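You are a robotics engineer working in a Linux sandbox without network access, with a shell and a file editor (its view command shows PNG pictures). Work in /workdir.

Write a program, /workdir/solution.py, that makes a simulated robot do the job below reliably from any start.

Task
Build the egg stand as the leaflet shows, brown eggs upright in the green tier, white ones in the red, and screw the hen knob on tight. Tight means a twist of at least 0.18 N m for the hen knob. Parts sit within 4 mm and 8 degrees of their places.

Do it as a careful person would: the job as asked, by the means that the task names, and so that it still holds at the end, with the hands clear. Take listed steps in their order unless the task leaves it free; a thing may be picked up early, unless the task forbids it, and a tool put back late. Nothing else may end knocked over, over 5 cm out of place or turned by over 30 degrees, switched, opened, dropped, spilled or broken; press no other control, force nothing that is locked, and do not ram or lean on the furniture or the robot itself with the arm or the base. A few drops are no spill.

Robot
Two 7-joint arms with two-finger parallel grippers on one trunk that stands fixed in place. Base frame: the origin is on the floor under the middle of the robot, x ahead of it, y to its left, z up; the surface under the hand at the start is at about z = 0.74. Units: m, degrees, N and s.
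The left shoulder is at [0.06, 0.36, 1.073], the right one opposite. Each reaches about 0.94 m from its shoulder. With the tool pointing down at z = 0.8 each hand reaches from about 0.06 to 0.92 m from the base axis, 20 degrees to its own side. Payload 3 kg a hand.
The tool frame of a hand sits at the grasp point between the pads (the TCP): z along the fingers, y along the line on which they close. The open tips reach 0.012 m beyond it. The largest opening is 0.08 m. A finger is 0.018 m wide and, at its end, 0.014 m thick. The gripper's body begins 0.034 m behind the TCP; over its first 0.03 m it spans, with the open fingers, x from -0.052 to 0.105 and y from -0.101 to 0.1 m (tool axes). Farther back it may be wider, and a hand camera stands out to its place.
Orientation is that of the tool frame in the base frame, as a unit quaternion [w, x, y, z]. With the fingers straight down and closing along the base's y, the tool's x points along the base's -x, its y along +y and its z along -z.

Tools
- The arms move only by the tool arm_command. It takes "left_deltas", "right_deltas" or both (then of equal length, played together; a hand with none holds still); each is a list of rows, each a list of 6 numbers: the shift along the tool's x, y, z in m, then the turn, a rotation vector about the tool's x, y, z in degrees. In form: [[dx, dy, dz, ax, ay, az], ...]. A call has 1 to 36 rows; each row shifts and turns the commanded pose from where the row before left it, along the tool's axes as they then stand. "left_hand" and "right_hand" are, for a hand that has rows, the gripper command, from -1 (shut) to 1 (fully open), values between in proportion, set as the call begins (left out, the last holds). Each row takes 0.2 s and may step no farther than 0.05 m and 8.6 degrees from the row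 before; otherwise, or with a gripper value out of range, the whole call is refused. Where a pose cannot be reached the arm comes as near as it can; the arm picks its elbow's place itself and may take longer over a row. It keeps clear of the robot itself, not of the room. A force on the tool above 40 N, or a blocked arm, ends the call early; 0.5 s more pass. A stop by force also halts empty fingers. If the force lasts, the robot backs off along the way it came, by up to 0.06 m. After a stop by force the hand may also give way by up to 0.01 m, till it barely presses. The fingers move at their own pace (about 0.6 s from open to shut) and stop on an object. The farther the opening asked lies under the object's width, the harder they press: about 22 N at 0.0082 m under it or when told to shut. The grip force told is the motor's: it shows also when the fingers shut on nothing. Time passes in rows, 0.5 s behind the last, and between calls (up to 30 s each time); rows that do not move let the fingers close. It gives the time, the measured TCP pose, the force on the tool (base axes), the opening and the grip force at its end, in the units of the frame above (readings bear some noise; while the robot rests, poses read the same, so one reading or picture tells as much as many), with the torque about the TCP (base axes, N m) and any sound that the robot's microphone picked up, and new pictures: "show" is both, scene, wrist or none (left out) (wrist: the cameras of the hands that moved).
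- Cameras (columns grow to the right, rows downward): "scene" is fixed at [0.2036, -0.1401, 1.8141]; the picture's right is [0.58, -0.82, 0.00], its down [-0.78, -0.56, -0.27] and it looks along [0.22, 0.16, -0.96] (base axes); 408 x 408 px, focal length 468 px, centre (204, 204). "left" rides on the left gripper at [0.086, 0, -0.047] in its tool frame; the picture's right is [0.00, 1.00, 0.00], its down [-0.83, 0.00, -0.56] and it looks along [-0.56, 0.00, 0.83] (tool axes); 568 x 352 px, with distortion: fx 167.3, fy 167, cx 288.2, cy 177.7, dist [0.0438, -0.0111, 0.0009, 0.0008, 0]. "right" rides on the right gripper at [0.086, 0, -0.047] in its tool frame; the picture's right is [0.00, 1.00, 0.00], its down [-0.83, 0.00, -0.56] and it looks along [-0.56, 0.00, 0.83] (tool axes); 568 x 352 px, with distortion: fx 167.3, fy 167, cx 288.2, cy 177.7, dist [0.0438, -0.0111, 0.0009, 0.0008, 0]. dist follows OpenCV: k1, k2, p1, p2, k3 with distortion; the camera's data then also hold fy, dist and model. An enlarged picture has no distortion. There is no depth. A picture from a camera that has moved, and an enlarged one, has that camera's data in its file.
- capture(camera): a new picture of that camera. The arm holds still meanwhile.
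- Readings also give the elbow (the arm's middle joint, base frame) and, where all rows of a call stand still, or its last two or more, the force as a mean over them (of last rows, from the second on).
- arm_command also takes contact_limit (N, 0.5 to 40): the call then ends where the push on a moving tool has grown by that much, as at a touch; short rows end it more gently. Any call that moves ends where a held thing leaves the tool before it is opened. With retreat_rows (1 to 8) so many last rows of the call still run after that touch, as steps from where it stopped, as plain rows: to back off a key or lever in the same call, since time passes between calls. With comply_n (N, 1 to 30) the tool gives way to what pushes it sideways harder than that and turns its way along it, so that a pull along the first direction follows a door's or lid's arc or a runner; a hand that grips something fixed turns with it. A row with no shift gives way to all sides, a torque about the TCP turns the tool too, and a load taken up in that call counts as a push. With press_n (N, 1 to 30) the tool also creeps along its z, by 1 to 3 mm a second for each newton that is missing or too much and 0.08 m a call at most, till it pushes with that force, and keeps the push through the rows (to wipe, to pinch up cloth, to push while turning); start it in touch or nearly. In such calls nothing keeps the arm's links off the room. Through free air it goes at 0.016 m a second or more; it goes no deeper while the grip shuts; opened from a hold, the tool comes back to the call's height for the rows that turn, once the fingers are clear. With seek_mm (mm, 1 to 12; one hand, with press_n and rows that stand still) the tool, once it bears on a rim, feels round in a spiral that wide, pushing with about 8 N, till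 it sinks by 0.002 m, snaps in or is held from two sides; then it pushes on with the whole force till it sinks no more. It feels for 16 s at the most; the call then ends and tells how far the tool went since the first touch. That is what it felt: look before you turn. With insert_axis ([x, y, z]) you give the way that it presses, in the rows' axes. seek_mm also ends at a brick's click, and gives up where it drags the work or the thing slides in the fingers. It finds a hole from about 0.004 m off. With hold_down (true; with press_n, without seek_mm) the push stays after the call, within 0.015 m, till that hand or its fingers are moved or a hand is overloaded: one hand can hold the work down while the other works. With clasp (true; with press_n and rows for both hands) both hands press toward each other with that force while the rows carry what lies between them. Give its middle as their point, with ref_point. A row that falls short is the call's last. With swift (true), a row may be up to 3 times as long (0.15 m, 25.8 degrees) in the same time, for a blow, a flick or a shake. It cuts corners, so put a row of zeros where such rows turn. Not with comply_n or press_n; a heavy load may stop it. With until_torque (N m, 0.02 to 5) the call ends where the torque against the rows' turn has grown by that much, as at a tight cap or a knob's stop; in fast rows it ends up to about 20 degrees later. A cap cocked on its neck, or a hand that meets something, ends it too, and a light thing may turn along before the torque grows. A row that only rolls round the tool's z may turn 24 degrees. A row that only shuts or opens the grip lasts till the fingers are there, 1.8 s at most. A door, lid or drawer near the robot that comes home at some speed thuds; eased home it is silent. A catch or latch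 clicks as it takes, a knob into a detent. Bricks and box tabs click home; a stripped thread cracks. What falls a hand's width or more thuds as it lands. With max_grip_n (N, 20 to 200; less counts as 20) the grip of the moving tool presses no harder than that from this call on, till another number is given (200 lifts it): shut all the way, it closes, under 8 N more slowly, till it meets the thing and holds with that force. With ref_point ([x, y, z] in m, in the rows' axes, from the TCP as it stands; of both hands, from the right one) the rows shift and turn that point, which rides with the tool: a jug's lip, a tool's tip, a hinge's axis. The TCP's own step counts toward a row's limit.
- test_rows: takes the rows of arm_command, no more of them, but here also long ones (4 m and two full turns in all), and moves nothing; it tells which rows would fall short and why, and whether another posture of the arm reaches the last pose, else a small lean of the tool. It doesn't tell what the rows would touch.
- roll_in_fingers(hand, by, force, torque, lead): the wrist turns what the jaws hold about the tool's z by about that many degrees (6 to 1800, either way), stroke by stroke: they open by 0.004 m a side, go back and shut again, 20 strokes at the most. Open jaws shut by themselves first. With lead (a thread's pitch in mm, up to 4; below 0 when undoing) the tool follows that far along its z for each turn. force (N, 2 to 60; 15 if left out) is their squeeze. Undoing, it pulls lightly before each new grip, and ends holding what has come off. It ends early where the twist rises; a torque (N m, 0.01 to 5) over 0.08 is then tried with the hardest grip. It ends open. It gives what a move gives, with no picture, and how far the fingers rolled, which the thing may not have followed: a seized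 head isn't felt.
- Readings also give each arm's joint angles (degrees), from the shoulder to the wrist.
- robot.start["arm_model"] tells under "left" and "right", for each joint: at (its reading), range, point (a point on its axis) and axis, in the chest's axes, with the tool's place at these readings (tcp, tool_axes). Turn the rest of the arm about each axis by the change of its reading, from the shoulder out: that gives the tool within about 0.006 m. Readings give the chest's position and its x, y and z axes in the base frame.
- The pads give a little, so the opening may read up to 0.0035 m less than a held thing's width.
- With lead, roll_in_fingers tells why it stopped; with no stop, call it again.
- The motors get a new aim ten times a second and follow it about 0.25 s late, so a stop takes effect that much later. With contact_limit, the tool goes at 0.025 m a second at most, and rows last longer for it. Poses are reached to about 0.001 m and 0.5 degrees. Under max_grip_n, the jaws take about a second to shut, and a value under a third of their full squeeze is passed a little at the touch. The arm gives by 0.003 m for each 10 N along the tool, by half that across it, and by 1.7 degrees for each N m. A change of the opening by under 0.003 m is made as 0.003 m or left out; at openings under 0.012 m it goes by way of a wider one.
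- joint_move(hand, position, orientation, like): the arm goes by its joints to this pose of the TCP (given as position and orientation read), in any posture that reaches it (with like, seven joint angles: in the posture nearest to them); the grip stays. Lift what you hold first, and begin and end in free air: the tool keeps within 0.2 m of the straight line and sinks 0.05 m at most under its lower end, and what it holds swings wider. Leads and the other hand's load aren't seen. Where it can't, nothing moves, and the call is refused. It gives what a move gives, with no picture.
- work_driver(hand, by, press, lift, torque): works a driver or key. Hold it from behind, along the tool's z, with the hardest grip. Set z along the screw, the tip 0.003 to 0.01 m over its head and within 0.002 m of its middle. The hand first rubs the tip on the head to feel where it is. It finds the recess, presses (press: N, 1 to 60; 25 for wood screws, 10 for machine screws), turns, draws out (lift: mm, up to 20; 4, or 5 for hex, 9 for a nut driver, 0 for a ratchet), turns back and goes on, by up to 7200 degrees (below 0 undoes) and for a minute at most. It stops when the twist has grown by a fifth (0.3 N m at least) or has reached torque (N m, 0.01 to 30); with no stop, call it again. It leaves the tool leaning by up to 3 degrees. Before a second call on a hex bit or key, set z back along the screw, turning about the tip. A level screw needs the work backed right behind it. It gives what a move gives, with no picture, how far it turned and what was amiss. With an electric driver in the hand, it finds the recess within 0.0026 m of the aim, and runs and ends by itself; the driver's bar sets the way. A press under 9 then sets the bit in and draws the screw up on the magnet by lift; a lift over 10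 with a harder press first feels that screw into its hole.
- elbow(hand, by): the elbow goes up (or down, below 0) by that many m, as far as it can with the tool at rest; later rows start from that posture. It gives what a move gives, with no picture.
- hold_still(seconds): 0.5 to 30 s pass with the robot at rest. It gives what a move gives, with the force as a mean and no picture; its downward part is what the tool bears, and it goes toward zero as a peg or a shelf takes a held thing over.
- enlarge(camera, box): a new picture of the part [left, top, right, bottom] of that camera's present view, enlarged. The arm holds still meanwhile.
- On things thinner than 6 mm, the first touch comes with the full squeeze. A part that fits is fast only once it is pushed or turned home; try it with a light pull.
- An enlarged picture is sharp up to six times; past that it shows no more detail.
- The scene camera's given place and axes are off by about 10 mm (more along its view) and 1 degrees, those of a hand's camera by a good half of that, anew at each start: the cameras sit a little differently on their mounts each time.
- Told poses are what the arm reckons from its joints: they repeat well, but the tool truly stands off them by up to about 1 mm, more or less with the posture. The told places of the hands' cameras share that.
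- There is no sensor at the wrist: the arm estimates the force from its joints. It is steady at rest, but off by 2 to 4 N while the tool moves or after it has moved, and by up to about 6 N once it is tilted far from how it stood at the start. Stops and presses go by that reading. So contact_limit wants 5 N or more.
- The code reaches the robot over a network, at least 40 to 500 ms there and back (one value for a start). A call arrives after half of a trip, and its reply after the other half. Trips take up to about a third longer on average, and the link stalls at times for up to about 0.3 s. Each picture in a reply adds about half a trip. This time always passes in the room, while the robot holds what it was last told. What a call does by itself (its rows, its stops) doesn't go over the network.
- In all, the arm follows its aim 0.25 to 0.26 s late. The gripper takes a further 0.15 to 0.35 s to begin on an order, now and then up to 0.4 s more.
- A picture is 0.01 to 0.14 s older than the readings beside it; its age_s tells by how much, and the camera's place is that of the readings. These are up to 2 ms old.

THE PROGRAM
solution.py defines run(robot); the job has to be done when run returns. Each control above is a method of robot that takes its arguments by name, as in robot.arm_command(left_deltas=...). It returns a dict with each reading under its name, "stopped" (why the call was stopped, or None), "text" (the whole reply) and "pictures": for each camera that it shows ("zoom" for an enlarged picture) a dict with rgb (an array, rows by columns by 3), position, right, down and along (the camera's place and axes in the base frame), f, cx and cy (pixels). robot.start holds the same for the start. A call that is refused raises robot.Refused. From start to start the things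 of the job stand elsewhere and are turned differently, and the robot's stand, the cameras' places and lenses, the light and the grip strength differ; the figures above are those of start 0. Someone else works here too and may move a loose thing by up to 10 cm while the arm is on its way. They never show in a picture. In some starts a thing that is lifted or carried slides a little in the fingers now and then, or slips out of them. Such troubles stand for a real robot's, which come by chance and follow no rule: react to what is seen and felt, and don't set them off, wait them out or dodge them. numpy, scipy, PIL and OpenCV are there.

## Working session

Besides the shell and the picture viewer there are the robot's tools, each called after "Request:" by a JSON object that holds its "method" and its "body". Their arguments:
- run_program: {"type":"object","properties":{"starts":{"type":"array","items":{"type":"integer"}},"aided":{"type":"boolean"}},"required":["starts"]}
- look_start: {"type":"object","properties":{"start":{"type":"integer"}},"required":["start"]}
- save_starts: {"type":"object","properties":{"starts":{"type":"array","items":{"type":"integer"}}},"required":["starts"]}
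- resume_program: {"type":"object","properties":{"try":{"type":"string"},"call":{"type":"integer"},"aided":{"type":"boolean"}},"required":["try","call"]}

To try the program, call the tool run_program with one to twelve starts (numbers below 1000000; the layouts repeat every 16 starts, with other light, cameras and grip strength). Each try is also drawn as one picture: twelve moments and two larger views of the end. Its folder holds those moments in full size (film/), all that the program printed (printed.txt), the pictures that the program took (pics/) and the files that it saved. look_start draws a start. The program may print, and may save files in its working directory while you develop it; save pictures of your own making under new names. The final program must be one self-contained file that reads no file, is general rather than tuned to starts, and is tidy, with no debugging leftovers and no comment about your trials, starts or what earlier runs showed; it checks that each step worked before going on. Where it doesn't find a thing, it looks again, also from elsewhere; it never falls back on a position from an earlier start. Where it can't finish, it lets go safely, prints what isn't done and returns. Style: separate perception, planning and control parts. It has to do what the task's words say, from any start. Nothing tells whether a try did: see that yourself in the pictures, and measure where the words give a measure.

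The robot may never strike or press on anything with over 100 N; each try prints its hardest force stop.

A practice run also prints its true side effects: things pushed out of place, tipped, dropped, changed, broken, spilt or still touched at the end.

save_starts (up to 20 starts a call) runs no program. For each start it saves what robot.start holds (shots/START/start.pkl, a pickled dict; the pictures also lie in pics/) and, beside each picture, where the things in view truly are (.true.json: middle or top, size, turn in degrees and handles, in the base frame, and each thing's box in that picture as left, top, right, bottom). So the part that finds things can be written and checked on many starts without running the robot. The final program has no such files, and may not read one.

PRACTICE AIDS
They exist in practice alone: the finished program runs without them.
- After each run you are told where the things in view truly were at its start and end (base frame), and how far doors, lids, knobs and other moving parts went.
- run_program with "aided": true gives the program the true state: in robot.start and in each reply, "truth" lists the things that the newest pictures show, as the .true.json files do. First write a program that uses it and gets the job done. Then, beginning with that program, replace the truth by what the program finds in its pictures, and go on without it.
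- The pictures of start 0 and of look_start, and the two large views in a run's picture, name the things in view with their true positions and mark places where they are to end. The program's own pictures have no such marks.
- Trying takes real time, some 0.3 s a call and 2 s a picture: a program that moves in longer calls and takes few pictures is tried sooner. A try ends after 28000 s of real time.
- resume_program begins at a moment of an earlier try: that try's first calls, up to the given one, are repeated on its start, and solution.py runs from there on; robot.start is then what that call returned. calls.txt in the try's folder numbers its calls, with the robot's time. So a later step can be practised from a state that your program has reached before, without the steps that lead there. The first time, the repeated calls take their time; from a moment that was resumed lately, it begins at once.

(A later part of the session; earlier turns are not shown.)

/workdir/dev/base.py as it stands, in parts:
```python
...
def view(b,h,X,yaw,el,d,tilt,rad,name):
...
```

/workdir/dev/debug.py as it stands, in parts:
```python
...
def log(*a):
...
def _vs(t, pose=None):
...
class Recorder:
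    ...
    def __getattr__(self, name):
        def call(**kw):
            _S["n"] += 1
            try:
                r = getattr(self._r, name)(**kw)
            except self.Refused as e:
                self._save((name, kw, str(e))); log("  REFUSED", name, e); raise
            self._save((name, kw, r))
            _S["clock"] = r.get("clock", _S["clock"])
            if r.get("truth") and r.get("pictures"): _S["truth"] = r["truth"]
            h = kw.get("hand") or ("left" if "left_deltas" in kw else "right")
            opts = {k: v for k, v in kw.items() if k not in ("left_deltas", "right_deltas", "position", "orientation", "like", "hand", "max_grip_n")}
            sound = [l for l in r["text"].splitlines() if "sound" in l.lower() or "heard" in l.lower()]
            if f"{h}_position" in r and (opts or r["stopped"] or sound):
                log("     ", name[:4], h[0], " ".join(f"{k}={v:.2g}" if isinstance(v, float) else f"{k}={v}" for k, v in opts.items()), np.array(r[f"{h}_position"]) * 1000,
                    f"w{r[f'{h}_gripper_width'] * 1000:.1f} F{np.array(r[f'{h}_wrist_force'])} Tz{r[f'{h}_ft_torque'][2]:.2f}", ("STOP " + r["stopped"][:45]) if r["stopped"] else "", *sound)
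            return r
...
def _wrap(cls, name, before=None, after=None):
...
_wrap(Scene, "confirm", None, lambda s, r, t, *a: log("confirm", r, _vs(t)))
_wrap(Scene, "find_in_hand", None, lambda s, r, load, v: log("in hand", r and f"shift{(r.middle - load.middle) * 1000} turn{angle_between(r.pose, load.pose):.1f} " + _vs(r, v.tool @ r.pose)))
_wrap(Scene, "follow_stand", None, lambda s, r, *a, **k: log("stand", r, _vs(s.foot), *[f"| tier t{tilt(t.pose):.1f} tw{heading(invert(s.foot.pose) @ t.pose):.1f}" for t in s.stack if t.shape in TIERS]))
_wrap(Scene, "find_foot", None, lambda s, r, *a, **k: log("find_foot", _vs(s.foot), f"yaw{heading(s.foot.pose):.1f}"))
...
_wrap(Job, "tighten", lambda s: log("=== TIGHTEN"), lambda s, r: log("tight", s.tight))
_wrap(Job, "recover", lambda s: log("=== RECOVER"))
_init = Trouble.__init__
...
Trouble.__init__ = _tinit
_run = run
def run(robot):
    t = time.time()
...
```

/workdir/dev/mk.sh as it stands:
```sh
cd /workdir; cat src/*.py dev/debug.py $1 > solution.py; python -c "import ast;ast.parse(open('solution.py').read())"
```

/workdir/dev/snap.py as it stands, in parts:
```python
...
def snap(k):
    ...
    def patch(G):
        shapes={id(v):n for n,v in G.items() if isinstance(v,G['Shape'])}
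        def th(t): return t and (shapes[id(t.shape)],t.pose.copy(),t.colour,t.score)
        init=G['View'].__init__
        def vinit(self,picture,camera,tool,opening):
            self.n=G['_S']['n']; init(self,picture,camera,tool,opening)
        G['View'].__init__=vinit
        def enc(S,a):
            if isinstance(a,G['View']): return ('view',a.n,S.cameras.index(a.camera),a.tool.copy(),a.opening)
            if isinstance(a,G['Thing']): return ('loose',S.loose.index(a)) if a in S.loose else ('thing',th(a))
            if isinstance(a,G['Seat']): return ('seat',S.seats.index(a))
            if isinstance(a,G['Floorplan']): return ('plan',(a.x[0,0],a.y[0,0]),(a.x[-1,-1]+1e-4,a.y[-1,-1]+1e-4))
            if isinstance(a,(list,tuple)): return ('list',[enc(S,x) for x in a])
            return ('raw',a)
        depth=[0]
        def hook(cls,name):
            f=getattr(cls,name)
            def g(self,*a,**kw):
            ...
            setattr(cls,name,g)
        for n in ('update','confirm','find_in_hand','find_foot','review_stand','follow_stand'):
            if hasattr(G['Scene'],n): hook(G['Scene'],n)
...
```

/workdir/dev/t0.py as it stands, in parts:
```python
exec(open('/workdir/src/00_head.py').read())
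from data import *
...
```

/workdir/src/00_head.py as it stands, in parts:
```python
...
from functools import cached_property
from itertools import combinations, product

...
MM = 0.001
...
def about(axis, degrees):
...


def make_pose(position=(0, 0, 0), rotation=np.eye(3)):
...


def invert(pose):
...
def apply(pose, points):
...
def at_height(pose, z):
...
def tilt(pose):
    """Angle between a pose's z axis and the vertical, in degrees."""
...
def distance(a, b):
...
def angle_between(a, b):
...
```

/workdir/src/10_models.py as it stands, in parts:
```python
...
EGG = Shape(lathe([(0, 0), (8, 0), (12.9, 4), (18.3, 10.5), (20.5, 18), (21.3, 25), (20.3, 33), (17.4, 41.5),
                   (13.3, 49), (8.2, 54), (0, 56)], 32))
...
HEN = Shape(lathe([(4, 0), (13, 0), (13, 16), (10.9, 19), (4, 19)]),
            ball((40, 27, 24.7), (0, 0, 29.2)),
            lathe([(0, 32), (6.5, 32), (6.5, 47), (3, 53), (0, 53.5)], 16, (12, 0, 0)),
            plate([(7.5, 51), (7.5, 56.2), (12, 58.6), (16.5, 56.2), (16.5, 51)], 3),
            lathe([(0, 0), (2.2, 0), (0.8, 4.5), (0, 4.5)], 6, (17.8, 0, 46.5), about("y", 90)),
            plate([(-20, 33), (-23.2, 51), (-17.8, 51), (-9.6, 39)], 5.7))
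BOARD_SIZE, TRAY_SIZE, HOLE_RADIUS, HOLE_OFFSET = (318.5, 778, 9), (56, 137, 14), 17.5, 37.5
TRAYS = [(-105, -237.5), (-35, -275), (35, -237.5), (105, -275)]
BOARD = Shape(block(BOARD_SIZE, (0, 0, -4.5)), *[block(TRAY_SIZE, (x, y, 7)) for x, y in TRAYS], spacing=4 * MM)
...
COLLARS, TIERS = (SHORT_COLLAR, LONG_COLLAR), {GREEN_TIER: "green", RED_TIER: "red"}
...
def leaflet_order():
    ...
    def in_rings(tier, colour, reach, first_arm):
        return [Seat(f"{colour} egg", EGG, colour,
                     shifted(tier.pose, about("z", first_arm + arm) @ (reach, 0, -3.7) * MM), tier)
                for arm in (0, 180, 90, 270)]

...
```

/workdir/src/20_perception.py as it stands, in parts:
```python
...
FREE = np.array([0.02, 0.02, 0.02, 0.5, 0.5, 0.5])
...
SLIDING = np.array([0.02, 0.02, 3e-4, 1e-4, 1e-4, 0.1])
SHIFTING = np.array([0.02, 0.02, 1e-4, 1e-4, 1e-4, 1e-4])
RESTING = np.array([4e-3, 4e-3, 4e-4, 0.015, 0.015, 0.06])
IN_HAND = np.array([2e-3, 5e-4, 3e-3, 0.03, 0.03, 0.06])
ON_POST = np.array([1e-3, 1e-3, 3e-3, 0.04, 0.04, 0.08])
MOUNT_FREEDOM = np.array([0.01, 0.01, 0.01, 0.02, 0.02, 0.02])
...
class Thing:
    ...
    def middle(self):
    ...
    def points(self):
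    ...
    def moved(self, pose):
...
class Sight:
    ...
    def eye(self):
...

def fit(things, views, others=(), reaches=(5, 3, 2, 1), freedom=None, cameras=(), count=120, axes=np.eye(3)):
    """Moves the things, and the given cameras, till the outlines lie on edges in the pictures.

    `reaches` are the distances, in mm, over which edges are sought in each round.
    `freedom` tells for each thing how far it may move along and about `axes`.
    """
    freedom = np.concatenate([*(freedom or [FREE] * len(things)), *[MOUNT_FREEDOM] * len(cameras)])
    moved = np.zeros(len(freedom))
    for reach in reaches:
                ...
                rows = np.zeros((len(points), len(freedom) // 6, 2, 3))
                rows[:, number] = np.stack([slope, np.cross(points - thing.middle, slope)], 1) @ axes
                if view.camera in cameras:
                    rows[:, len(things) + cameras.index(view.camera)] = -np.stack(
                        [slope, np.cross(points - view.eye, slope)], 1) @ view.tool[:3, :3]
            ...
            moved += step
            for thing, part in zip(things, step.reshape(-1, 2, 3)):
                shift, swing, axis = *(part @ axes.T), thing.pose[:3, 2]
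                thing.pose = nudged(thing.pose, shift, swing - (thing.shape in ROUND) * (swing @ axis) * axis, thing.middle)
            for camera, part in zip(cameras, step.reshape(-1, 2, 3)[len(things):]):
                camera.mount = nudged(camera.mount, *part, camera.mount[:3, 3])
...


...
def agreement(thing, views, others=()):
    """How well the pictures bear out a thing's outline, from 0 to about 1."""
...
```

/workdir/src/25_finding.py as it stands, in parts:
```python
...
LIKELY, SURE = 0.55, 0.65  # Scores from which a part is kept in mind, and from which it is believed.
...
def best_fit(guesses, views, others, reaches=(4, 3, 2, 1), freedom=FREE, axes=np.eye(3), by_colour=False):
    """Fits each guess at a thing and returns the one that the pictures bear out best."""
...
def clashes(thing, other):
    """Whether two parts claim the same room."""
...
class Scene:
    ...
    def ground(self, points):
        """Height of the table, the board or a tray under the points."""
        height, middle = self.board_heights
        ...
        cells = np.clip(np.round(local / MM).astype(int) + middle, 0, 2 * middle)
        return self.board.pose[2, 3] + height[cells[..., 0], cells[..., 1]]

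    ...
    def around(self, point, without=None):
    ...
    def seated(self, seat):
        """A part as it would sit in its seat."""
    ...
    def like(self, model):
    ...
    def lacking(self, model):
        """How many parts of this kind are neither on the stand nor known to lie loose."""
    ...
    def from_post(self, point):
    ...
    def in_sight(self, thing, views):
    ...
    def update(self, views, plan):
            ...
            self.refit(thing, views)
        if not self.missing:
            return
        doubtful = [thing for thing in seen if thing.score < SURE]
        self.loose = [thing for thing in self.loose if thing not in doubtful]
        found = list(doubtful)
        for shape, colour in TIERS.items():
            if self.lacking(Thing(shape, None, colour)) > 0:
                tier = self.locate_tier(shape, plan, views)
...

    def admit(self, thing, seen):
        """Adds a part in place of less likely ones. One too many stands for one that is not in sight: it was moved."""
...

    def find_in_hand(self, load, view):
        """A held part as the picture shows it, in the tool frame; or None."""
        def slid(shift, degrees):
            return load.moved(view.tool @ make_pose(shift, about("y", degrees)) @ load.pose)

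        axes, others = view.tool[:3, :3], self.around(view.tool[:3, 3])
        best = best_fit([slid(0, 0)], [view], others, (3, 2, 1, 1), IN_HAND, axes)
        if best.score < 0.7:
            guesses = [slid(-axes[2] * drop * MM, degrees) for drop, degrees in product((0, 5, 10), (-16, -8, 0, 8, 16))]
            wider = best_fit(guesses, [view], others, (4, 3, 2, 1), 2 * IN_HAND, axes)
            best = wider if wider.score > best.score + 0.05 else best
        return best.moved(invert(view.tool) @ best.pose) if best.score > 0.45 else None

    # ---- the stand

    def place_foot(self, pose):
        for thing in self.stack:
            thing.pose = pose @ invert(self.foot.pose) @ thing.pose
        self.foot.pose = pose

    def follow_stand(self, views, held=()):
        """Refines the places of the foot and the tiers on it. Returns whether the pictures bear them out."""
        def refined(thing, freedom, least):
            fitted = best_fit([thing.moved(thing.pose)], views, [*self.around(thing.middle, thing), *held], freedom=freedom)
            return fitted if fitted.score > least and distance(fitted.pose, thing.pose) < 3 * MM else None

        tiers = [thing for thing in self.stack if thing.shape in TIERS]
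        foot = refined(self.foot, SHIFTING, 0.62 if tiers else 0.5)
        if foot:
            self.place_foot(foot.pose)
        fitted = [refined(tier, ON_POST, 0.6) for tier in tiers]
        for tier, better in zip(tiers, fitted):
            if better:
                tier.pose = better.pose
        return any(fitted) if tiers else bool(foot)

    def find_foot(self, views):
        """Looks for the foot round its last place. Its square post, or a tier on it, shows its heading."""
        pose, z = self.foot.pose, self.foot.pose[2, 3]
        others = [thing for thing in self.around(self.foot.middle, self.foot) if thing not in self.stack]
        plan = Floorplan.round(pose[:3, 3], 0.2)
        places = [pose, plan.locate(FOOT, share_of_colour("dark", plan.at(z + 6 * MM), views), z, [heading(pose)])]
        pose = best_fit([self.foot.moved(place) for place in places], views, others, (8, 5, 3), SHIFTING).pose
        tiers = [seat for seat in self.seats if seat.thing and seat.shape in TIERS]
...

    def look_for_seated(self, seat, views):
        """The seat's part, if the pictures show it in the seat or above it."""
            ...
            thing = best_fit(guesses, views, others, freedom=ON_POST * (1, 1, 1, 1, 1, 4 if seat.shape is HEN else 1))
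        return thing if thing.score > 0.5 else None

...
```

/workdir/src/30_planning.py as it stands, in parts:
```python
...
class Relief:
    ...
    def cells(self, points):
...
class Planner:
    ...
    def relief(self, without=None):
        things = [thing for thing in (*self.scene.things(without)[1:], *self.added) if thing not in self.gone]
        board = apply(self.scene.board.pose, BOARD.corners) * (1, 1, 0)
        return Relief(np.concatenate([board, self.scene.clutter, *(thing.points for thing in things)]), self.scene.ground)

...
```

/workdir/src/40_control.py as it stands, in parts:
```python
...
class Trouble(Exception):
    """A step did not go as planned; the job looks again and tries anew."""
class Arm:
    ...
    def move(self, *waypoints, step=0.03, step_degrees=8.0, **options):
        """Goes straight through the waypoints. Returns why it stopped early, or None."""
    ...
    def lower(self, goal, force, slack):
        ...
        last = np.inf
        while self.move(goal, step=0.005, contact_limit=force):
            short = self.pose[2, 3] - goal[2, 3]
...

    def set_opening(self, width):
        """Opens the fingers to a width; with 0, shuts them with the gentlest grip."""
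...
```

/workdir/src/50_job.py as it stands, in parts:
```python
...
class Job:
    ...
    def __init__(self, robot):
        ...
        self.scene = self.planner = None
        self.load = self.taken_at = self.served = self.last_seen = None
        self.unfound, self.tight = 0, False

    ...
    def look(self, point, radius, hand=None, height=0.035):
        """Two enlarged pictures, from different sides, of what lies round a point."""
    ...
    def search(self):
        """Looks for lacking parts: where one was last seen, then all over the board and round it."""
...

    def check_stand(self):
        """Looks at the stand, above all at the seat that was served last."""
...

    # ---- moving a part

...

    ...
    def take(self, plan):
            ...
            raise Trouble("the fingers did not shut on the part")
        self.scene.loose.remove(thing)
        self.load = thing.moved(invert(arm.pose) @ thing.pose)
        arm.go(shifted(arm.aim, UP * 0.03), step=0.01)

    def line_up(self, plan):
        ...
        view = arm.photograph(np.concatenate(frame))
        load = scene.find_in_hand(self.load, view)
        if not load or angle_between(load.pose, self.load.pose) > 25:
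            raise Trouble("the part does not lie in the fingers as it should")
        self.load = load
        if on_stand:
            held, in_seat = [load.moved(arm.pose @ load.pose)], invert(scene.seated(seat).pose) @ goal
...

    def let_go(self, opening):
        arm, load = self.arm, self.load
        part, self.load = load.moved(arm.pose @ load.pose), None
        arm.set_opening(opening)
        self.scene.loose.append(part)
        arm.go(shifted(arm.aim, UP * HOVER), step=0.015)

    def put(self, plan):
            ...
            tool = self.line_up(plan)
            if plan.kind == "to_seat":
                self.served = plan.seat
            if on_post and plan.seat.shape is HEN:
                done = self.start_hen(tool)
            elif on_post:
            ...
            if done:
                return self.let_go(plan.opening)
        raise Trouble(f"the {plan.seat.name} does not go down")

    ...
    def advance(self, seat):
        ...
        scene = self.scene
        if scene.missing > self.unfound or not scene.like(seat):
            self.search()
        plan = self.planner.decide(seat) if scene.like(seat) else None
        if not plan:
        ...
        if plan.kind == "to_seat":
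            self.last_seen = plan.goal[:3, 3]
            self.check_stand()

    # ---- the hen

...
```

View /workdir/dev/a.png

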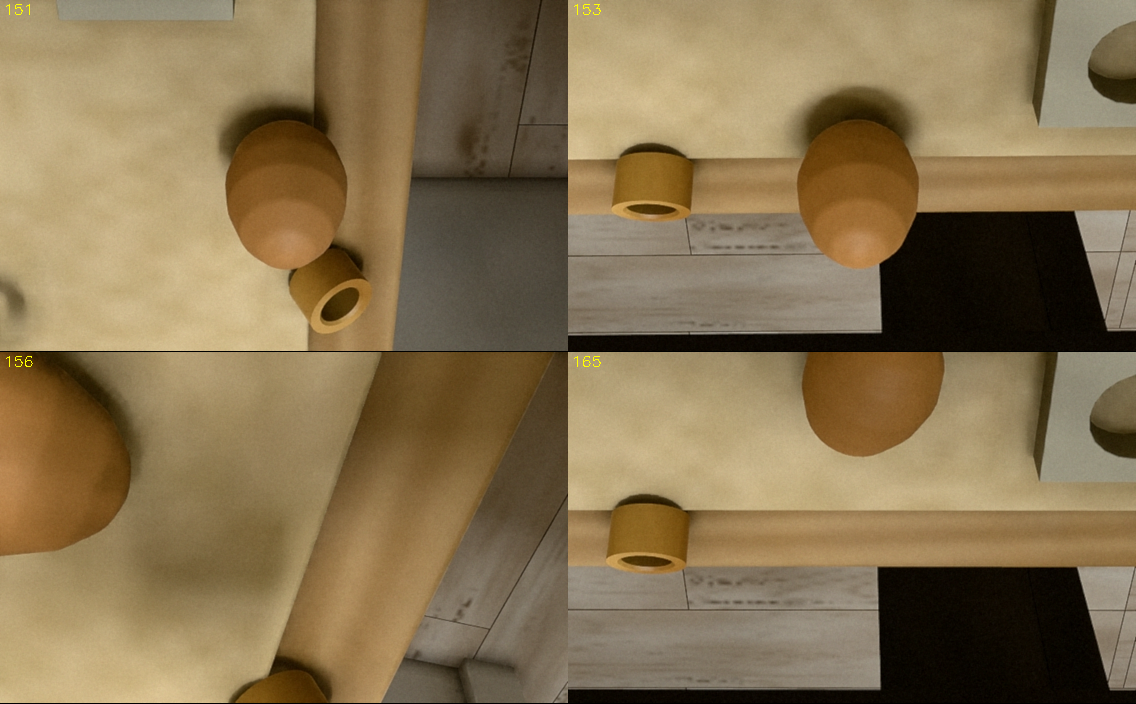

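```bash
cd /workdir; python - <<'EOF'
def rep(a,b):
    global s
    assert s.count(a)>=1,a
    s=s.replace(a,b)
p='src/10_models.py'; s=open(p).read()
rep("(reach, 0, -3.7)","(reach, 0, -4)")
rep("TRAYS = [","WALL = 0.57  # A wall stands by the table's left end, a little farther than this from the board's middle.\nTRAYS = [")
open(p,'w').write(s)

p='src/20_perception.py'; s=open(p).read()
rep("SHIFTING = np.array([0.02, 0.02, 1e-4, 1e-4, 1e-4, 1e-4])","SHIFTING = np.array([0.02, 0.02, 6e-4, 1e-5, 1e-5, 1e-5])")
rep("freedom=None, cameras=(), count=120, axes=np.eye(3)):","freedom=(FREE,), cameras=(), count=120, axes=np.eye(3)):")
rep('''    `freedom` tells for each thing how far it may move along and about `axes`.
    """
    freedom = np.concatenate([*(freedom or [FREE] * len(things)), *[MOUNT_FREEDOM] * len(cameras)])
''','''    `freedom` tells how far the things may move along and about `axes`: one row for each, or one for all as one body.
    """
    bodies = len(freedom)
    freedom = np.concatenate([*freedom, *[MOUNT_FREEDOM] * len(cameras)])
''')
rep("rows[:, number] = np.stack","rows[:, number % bodies] = np.stack")
rep("rows[:, len(things) + cameras.index(view.camera)]","rows[:, bodies + cameras.index(view.camera)]")
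rep('''            for thing, part in zip(things, step.reshape(-1, 2, 3)):
''','''            for thing, part in zip(things, cycle(step.reshape(-1, 2, 3)[:bodies])):
''')
rep("step.reshape(-1, 2, 3)[len(things):]","step.reshape(-1, 2, 3)[bodies:]")
open(p,'w').write(s)
p='src/00_head.py'; s=open(p).read()
rep("import combinations, product","import combinations, cycle, product")
open(p,'w').write(s)

p='src/25_finding.py'; s=open(p).read()
rep('''"""Height of the table, the board or a tray under the points."""''','''"""Height of the table, the board, a tray or the wall at the points."""''')
rep("        return self.board.pose[2, 3] + height[cells[..., 0], cells[..., 1]]","        return self.board.pose[2, 3] + height[cells[..., 0], cells[..., 1]] + (local[..., 1] > WALL)")
rep('''        if not self.missing:
            return
        doubtful = [thing for thing in seen if thing.score < SURE]
        self.loose = [thing for thing in self.loose if thing not in doubtful]
''','''        doubtful = [thing for thing in seen if thing.score < SURE]
        self.loose = [thing for thing in self.loose if thing not in doubtful]
        if not self.missing:
            return
''')
old=s[s.index('    def find_in_hand('):s.index('    # ---- the stand')]
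rep(old,'''    def find_in_hand(self, load, view):
        """A held part in the tool frame: as it was taken, unless the picture shows clearly that it has slid."""
        def slid(shift, degrees):
            return load.moved(view.tool @ make_pose(shift, about("y", degrees)) @ load.pose)

        axes, others = view.tool[:3, :3], self.around(view.tool[:3, 3])
        best = best_fit([slid(0, 0)], [view], others, (3, 2, 1, 1), IN_HAND, axes)
        if best.score < 0.6:
            swings = (0,) if load.shape is EGG else (-16, -8, 0, 8, 16)
            guesses = [slid(-axes[2] * drop * MM, degrees) for drop, degrees in product((0, 4, 8, 12), swings)]
            wider = best_fit(guesses, [view], others, (4, 3, 2, 1), IN_HAND, axes)
            best = wider if wider.score > best.score + 0.15 else best
        return best.moved(invert(view.tool) @ best.pose) if best.score > 0.45 else load

''')
old=s[s.index('    def place_foot('):s.index('    def find_foot(')]
rep(old,'''    def place_foot(self, pose):
        pose = at_height(pose, self.foot.pose[2, 3])
        for thing in self.stack:
            thing.pose = pose @ invert(self.foot.pose) @ thing.pose
        self.foot.pose = pose

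    def follow_stand(self, views, held=()):
        """Refines the stand's place and the twist of its tiers. Returns whether the pictures bear the stand out."""
        stand = [self.foot, *self.stack]
        others = [thing for thing in (*self.around(self.foot.middle), *held) if thing not in stand]
        parts = [thing.moved(thing.pose) for thing in stand]
        fit(parts, views, others, (4, 3, 2, 1), [SHIFTING])
        self.foot.score = max(agreement(part, views, [other for other in (*parts, *others) if other is not part])
                              for part in parts)
        if self.foot.score < 0.45 or distance(parts[0].pose, self.foot.pose) > 4 * MM:
            return False
        self.place_foot(make_pose(parts[0].pose[:3, 3], self.foot.pose[:3, :3]))
        for seat in self.seats:
            if seat.thing and seat.shape in TIERS:
                tier = best_fit([seat.thing.moved(seat.thing.pose)], views,
                                [*self.around(seat.thing.middle, seat.thing), *held], freedom=ON_POST)
                if tier.score > 0.6:
                    seat.thing.pose = make_pose(self.seated(seat).pose[:3, 3], tier.pose[:3, :3])
            elif seat.thing and seat.shape is EGG:
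                seat.thing.pose = self.seated(seat).pose
        return True

''')
old=s[s.index('        return thing if thing.score > 0.5 else None'):]
rep(old,'''        return thing if thing.score > 0.6 else None

    def sits(self, thing, seat):
        """Whether a part is in its seat. The hen counts as soon as it stands on the stud."""
        offset = thing.middle - self.seated(seat).middle
        if seat.shape is HEN:
            return self.from_post(thing.pose[:3, 3]) < 3 * MM and -3 * MM < offset[2] < 11 * MM and tilt(thing.pose) < 8
        if seat.shape is EGG:
            return np.linalg.norm(offset[:2]) < 3.2 * MM and abs(offset[2]) < 5 * MM and tilt(thing.pose) < 5.5
        return np.linalg.norm(offset) < 3.5 * MM

    def fill(self, seat, thing):
        """Notes that a part sits in a seat. Only the hen's own pose is kept, for it is yet to be turned down."""
        seat.thing = thing if seat.shape is HEN else self.seated(seat)
        self.loose = [other for other in self.loose if other is not thing and not clashes(other, seat.thing)]

    def doubts(self, views, served):
        """Of the seat last served and the eggs in sight, those that the pictures do not show to be in order."""
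        doubts = []
        for seat in self.seats:
            if seat.thing and (seat is served or seat.shape is EGG and self.in_sight(seat.thing, views)):
                thing = self.look_for_seated(seat, views)
                if not thing or not self.sits(thing, seat):
                    doubts.append(seat)
                elif seat.shape is HEN:
                    self.fill(seat, thing)
        return doubts

    def review(self, seat, views):
        """Settles what is in a seat. What sits badly counts as loose; what the post runs through cannot be gone."""
        thing = self.look_for_seated(seat, views)
        if thing and self.sits(thing, seat):
            self.fill(seat, thing)
        elif thing and thing.score > SURE:
            seat.thing = None
            self.admit(thing, [])
        elif not thing and seat.thing and seat.shape in (EGG, HEN) and self.in_sight(seat.thing, views):
            seat.thing = None
''')
open(p,'w').write(s)

p='src/30_planning.py'; s=open(p).read()
rep("board = apply(self.scene.board.pose, BOARD.corners) * (1, 1, 0)","board = apply(self.scene.board.pose, [*BOARD.corners, (0, WALL, 0)]) * (1, 1, 0)")
open(p,'w').write(s)

p='src/40_control.py'; s=open(p).read()
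rep("self.move(goal, step=0.005, contact_limit=force)","self.move(goal, step=0.003, contact_limit=force)")
open(p,'w').write(s)

p='src/50_job.py'; s=open(p).read()
old=s[s.index('    def check_stand('):s.index('    # ---- moving a part')]
rep(old,'''    def review(self, seat):
        self.scene.review(seat, self.look(self.scene.seated(seat).middle, 0.06, height=0.06))

    def check_stand(self, served=None):
        """Looks at the stand, above all at the seat just served, and again more closely at what seems amiss."""
        scene = self.scene
        for radius in (0.1, 0.2, 0.1):
            point = (scene.foot.middle + scene.seated(served).middle) / 2 if served else scene.foot.middle
            views = self.look(point, radius, height=0.1)
            if scene.follow_stand(views):
                break
            scene.find_foot(views)
        else:
            raise Trouble("the stand is not where it was")
        for seat in scene.doubts(views, served):
            self.review(seat)

''')
rep('''        load = scene.find_in_hand(self.load, view)
        if not load or angle_between(load.pose, self.load.pose) > 25:
            raise Trouble("the part does not lie in the fingers as it should")
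        self.load = load
''','''        load = self.load = scene.find_in_hand(self.load, view)
''')
rep('''        arm, load = self.arm, self.load
        part, self.load = load.moved(arm.pose @ load.pose), None
        arm.set_opening(opening)
        self.scene.loose.append(part)
''','''        """Opens the fingers and lifts them off the part, which stays in a seat or loose."""
        arm, load = self.arm, self.load
        part, self.load = load.moved(arm.pose @ load.pose), None
        arm.set_opening(opening)
        if seat:
            self.scene.fill(seat, part)
        else:
            self.scene.loose.append(part)
''')
rep("def let_go(self, opening):","def let_go(self, opening, seat=None):")
rep('''            if plan.kind == "to_seat":
                self.served = plan.seat
''','')
rep("return self.let_go(plan.opening)","return self.let_go(plan.opening, plan.seat if plan.kind == \"to_seat\" else None)")
rep('''        if scene.missing > self.unfound or not scene.like(seat):
            self.search()
''','''        if scene.stack and scene.lacking(seat) > 0 and scene.missing > self.unfound:
            self.review(seat)
            if seat.thing:
                return
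        if scene.missing > self.unfound or not scene.like(seat):
            self.search()
''')
rep('''            scene.loose.remove(thing)
            seat.thing = thing
''','''            scene.fill(seat, thing)
''')
rep('''        if plan.kind == "to_seat":
            self.last_seen = plan.goal[:3, 3]
            self.check_stand()
''','''        self.last_seen = plan.goal[:3, 3]
        if plan.kind == "to_seat":
            self.check_stand(seat)
''')
rep('''        self.check_stand()
        self.tight &=''','''        self.check_stand(seat)
        self.tight &=''')
rep("self.load = self.taken_at = self.served = self.last_seen = None","self.load = self.taken_at = self.last_seen = None")
open(p,'w').write(s)

p='dev/debug.py'; s=open(p).read()
rep('''("STOP " + r["stopped"][:45]) if r["stopped"] else ""''','''("STOP " + ("touch" if "as much as was asked" in r["stopped"] else r["stopped"].split(":", 1)[-1][:70])) if r["stopped"] else ""''')
rep('''log("stand", r, _vs(s.foot),''','''log("stand", r, _vs(s.foot).split(" t0.0")[1],''')
rep('''f"shift{(r.middle - load.middle) * 1000}''','''f"{'UNSEEN ' * (r is load)}shift{(r.middle - load.middle) * 1000}''')
rep('''_wrap(Job, "recover",''','''_wrap(Job, "review", lambda s, seat: log("REVIEW", seat.name), lambda s, r, seat: log("reviewed", bool(seat.thing)))
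_wrap(Job, "recover",''')
s=s.replace('''_run = run
''','''MOST_TROUBLES = 8
_run = run
''')
open(p,'w').write(s)
EOF
sed -i "s/'review_stand','follow_stand'/'doubts','review','follow_stand'/" dev/snap.py
grep -n "fit(\[" src/2*.py | grep -v best_fit; grep -n " fit(" src/25*.py; python -m pyflakes <(cat src/*.py) 2>&1 | head; bash dev/mk.sh
cat > dev/f.sh <<'EOF'
sed 's/arm_ //; s/contact_limit/cl/; s/  */ /g; s/\[ /[/g; s/ F\[[^]]*\]//; s/_hand=/=/; s/^\[\([0-9]*\) [0-9]*\]/\1/' | cut -c1-${1:-150}
EOF
```

```text
src/25_finding.py:77:        fit([thing], views, others, reaches, [freedom], axes=axes)
src/25_finding.py:102:        fit([self.board, self.foot], views, (), (25, 18, 12, 8, 5), [LEVEL] * 2, self.cameras, 200)
src/25_finding.py:135:        fit([leaflet], views, [self.foot], (20, 12, 8, 5), [SLIDING], count=200)
77:        fit([thing], views, others, reaches, [freedom], axes=axes)
102:        fit([self.board, self.foot], views, (), (25, 18, 12, 8, 5), [LEVEL] * 2, self.cameras, 200)
135:        fit([leaflet], views, [self.foot], (20, 12, 8, 5), [SLIDING], count=200)
152:        fit(things, views, [thing for thing in self.loose if thing not in things], reaches,
359:        fit(parts, views, others, (4, 3, 2, 1), [SHIFTING])
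python3.13: No module named pyflakes
```

Request:
{"method": "run_program", "body": {"starts": [50,33], "aided": true}}

```text
start 50: the program ran to its end; ended at 1012 s after 514 calls; force stops 0; side effects: none; picture: runs/018_start50/film.png
truly, at the start (base frame, m): egg stand foot middle [0.56, 0.19, 0.827], turned -90.0 degrees; short collar middle [0.352, 0.181, 0.755], turned 12.0 degrees; large egg tier middle [0.59, 0.45, 0.761], turned -45.0 degrees; breakfast egg middle [0.461, 0.082, 0.777], turned 12.0 degrees; breakfast egg middle [0.485, -0.102, 0.781], turned -90.0 degrees; breakfast egg middle [0.37, 0.104, 0.777], turned 66.0 degrees; breakfast egg middle [0.718, -0.076, 0.768], turned -19.0 degrees; long collar middle [0.649, 0.285, 0.769], turned 78.0 degrees; small egg tier middle [0.435, 0.45, 0.761], turned -90.0 degrees; breakfast egg middle [0.393, -0.154, 0.777], turned 47.0 degrees; breakfast egg middle [0.485, -0.027, 0.781], turned -90.0 degrees; breakfast egg middle [0.644, 0.085, 0.777], turned -38.0 degrees; breakfast egg middle [0.625, -0.102, 0.781], turned -90.0 degrees; short collar middle [0.433, 0.322, 0.758], turned -4.0 degrees; hen knob middle [0.558, 0.01, 0.778], turned -124.0 degrees; egg stand parts board middle [0.52, 0.21, 0.751], turned -90.0 degrees
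truly, at the end (base frame, m): egg stand foot middle [0.562, 0.19, 0.827], turned -92.0 degrees; short collar middle [0.562, 0.19, 0.882], turned -75.0 degrees; large egg tier middle [0.562, 0.19, 0.797], turned -91.0 degrees; breakfast egg middle [0.626, 0.189, 0.809], turned 53.0 degrees; breakfast egg middle [0.563, 0.254, 0.809], turned -44.0 degrees; breakfast egg middle [0.498, 0.191, 0.809], turned 111.0 degrees; breakfast egg middle [0.561, 0.126, 0.808], turned -31.0 degrees; long collar middle [0.562, 0.189, 0.829], turned 118.0 degrees; small egg tier middle [0.562, 0.189, 0.861], turned 179.0 degrees; breakfast egg middle [0.6, 0.151, 0.873], turned 92.0 degrees; breakfast egg middle [0.523, 0.152, 0.873], turned -73.0 degrees; breakfast egg middle [0.601, 0.227, 0.873], turned -82.0 degrees; breakfast egg middle [0.524, 0.228, 0.873], turned -68.0 degrees; short collar middle [0.562, 0.189, 0.776], turned -21.0 degrees; hen knob middle [0.561, 0.19, 0.92], turned -64.0 degrees
The egg stand is built and the hen knob is tight.
calls 514 clock 1012 real 1096 cpu 95

start 33: the program ran to its end; ended at 4036 s after 1799 calls; force stops 0; side effects: none; picture: runs/018_start33/film.png
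truly, at the start (base frame, m): egg stand foot middle [0.668, 0.115, 0.827], turned -43.0 degrees; short collar middle [0.43, 0.204, 0.758], turned -30.0 degrees; large egg tier middle [0.669, 0.444, 0.761], turned 87.0 degrees; breakfast egg middle [0.526, -0.012, 0.777], turned -128.0 degrees; breakfast egg middle [0.443, 0.13, 0.777], turned -53.0 degrees; breakfast egg middle [0.605, -0.115, 0.781], turned -90.0 degrees; breakfast egg middle [0.675, -0.077, 0.781], turned -90.0 degrees; long collar middle [0.651, 0.24, 0.769], turned -68.0 degrees; small egg tier middle [0.485, 0.4, 0.761], turned -90.0 degrees; breakfast egg middle [0.425, 0.034, 0.777], turned 159.0 degrees; breakfast egg middle [0.458, -0.214, 0.777], turned -47.0 degrees; breakfast egg middle [0.605, -0.04, 0.781], turned -90.0 degrees; breakfast egg middle [0.771, -0.099, 0.768], turned 40.0 degrees; short collar middle [0.417, 0.298, 0.758], turned 117.0 degrees; hen knob middle [0.497, 0.065, 0.762], turned 87.0 degrees; egg stand parts board middle [0.57, 0.16, 0.751], turned -90.0 degrees
truly, at the end (base frame, m): egg stand foot middle [0.668, 0.115, 0.827], turned -43.0 degrees; short collar middle [0.668, 0.115, 0.776], turned -119.0 degrees; large egg tier middle [0.668, 0.114, 0.797], turned 46.0 degrees; breakfast egg middle [0.622, 0.159, 0.809], turned -130.0 degrees; breakfast egg middle [0.624, 0.068, 0.809], turned -18.0 degrees; breakfast egg middle [0.713, 0.16, 0.808], turned 16.0 degrees; breakfast egg middle [0.714, 0.07, 0.808], turned -135.0 degrees; long collar middle [0.668, 0.114, 0.829], turned -66.0 degrees; small egg tier middle [0.668, 0.114, 0.861], turned -133.0 degrees; breakfast egg middle [0.666, 0.168, 0.872], turned -178.0 degrees; breakfast egg middle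 [0.67, 0.06, 0.873], turned -15.0 degrees; breakfast egg middle [0.722, 0.116, 0.873], turned 26.0 degrees; breakfast egg middle [0.614, 0.112, 0.872], turned 32.0 degrees; short collar middle [0.668, 0.114, 0.882], turned 58.0 degrees; hen knob middle [0.668, 0.114, 0.92], turned 121.0 degrees
Trying again: no way for the right arm: it found no way there; nothing moved.
Trying again: no way for the right arm: it found no way there; nothing moved.
Trying again: no way for the right arm: it found no way there; nothing moved.
The egg stand is built and the hen knob is tight.
calls 1799 clock 4036 real 4666 cpu 1334
```

```bash
cd /workdir; ls; ls runs | tail -5; wc -l src/*.py; ls runs/018_start33 runs/018_start50; wc runs/018_start33/log.txt runs/018_start50/log.txt
```

```text
dev
pics
runs
shots
solution.py
src
start0
016_start46
017_start34
017_start48
018_start33
018_start50
   155 src/00_head.py
   143 src/10_models.py
   303 src/20_perception.py
   444 src/25_finding.py
   464 src/30_planning.py
   130 src/40_control.py
   361 src/50_job.py
  2000 total
runs/018_start33:
calls.txt
film
film.png
log.txt
pics
printed.txt
rec.pkl
solution.py

runs/018_start50:
calls.txt
film
film.png
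log.txt
pics
printed.txt
rec.pkl
solution.py
  507  7200 43644 runs/018_start33/log.txt
  291  4547 27024 runs/018_start50/log.txt
  798 11747 70668 total
```

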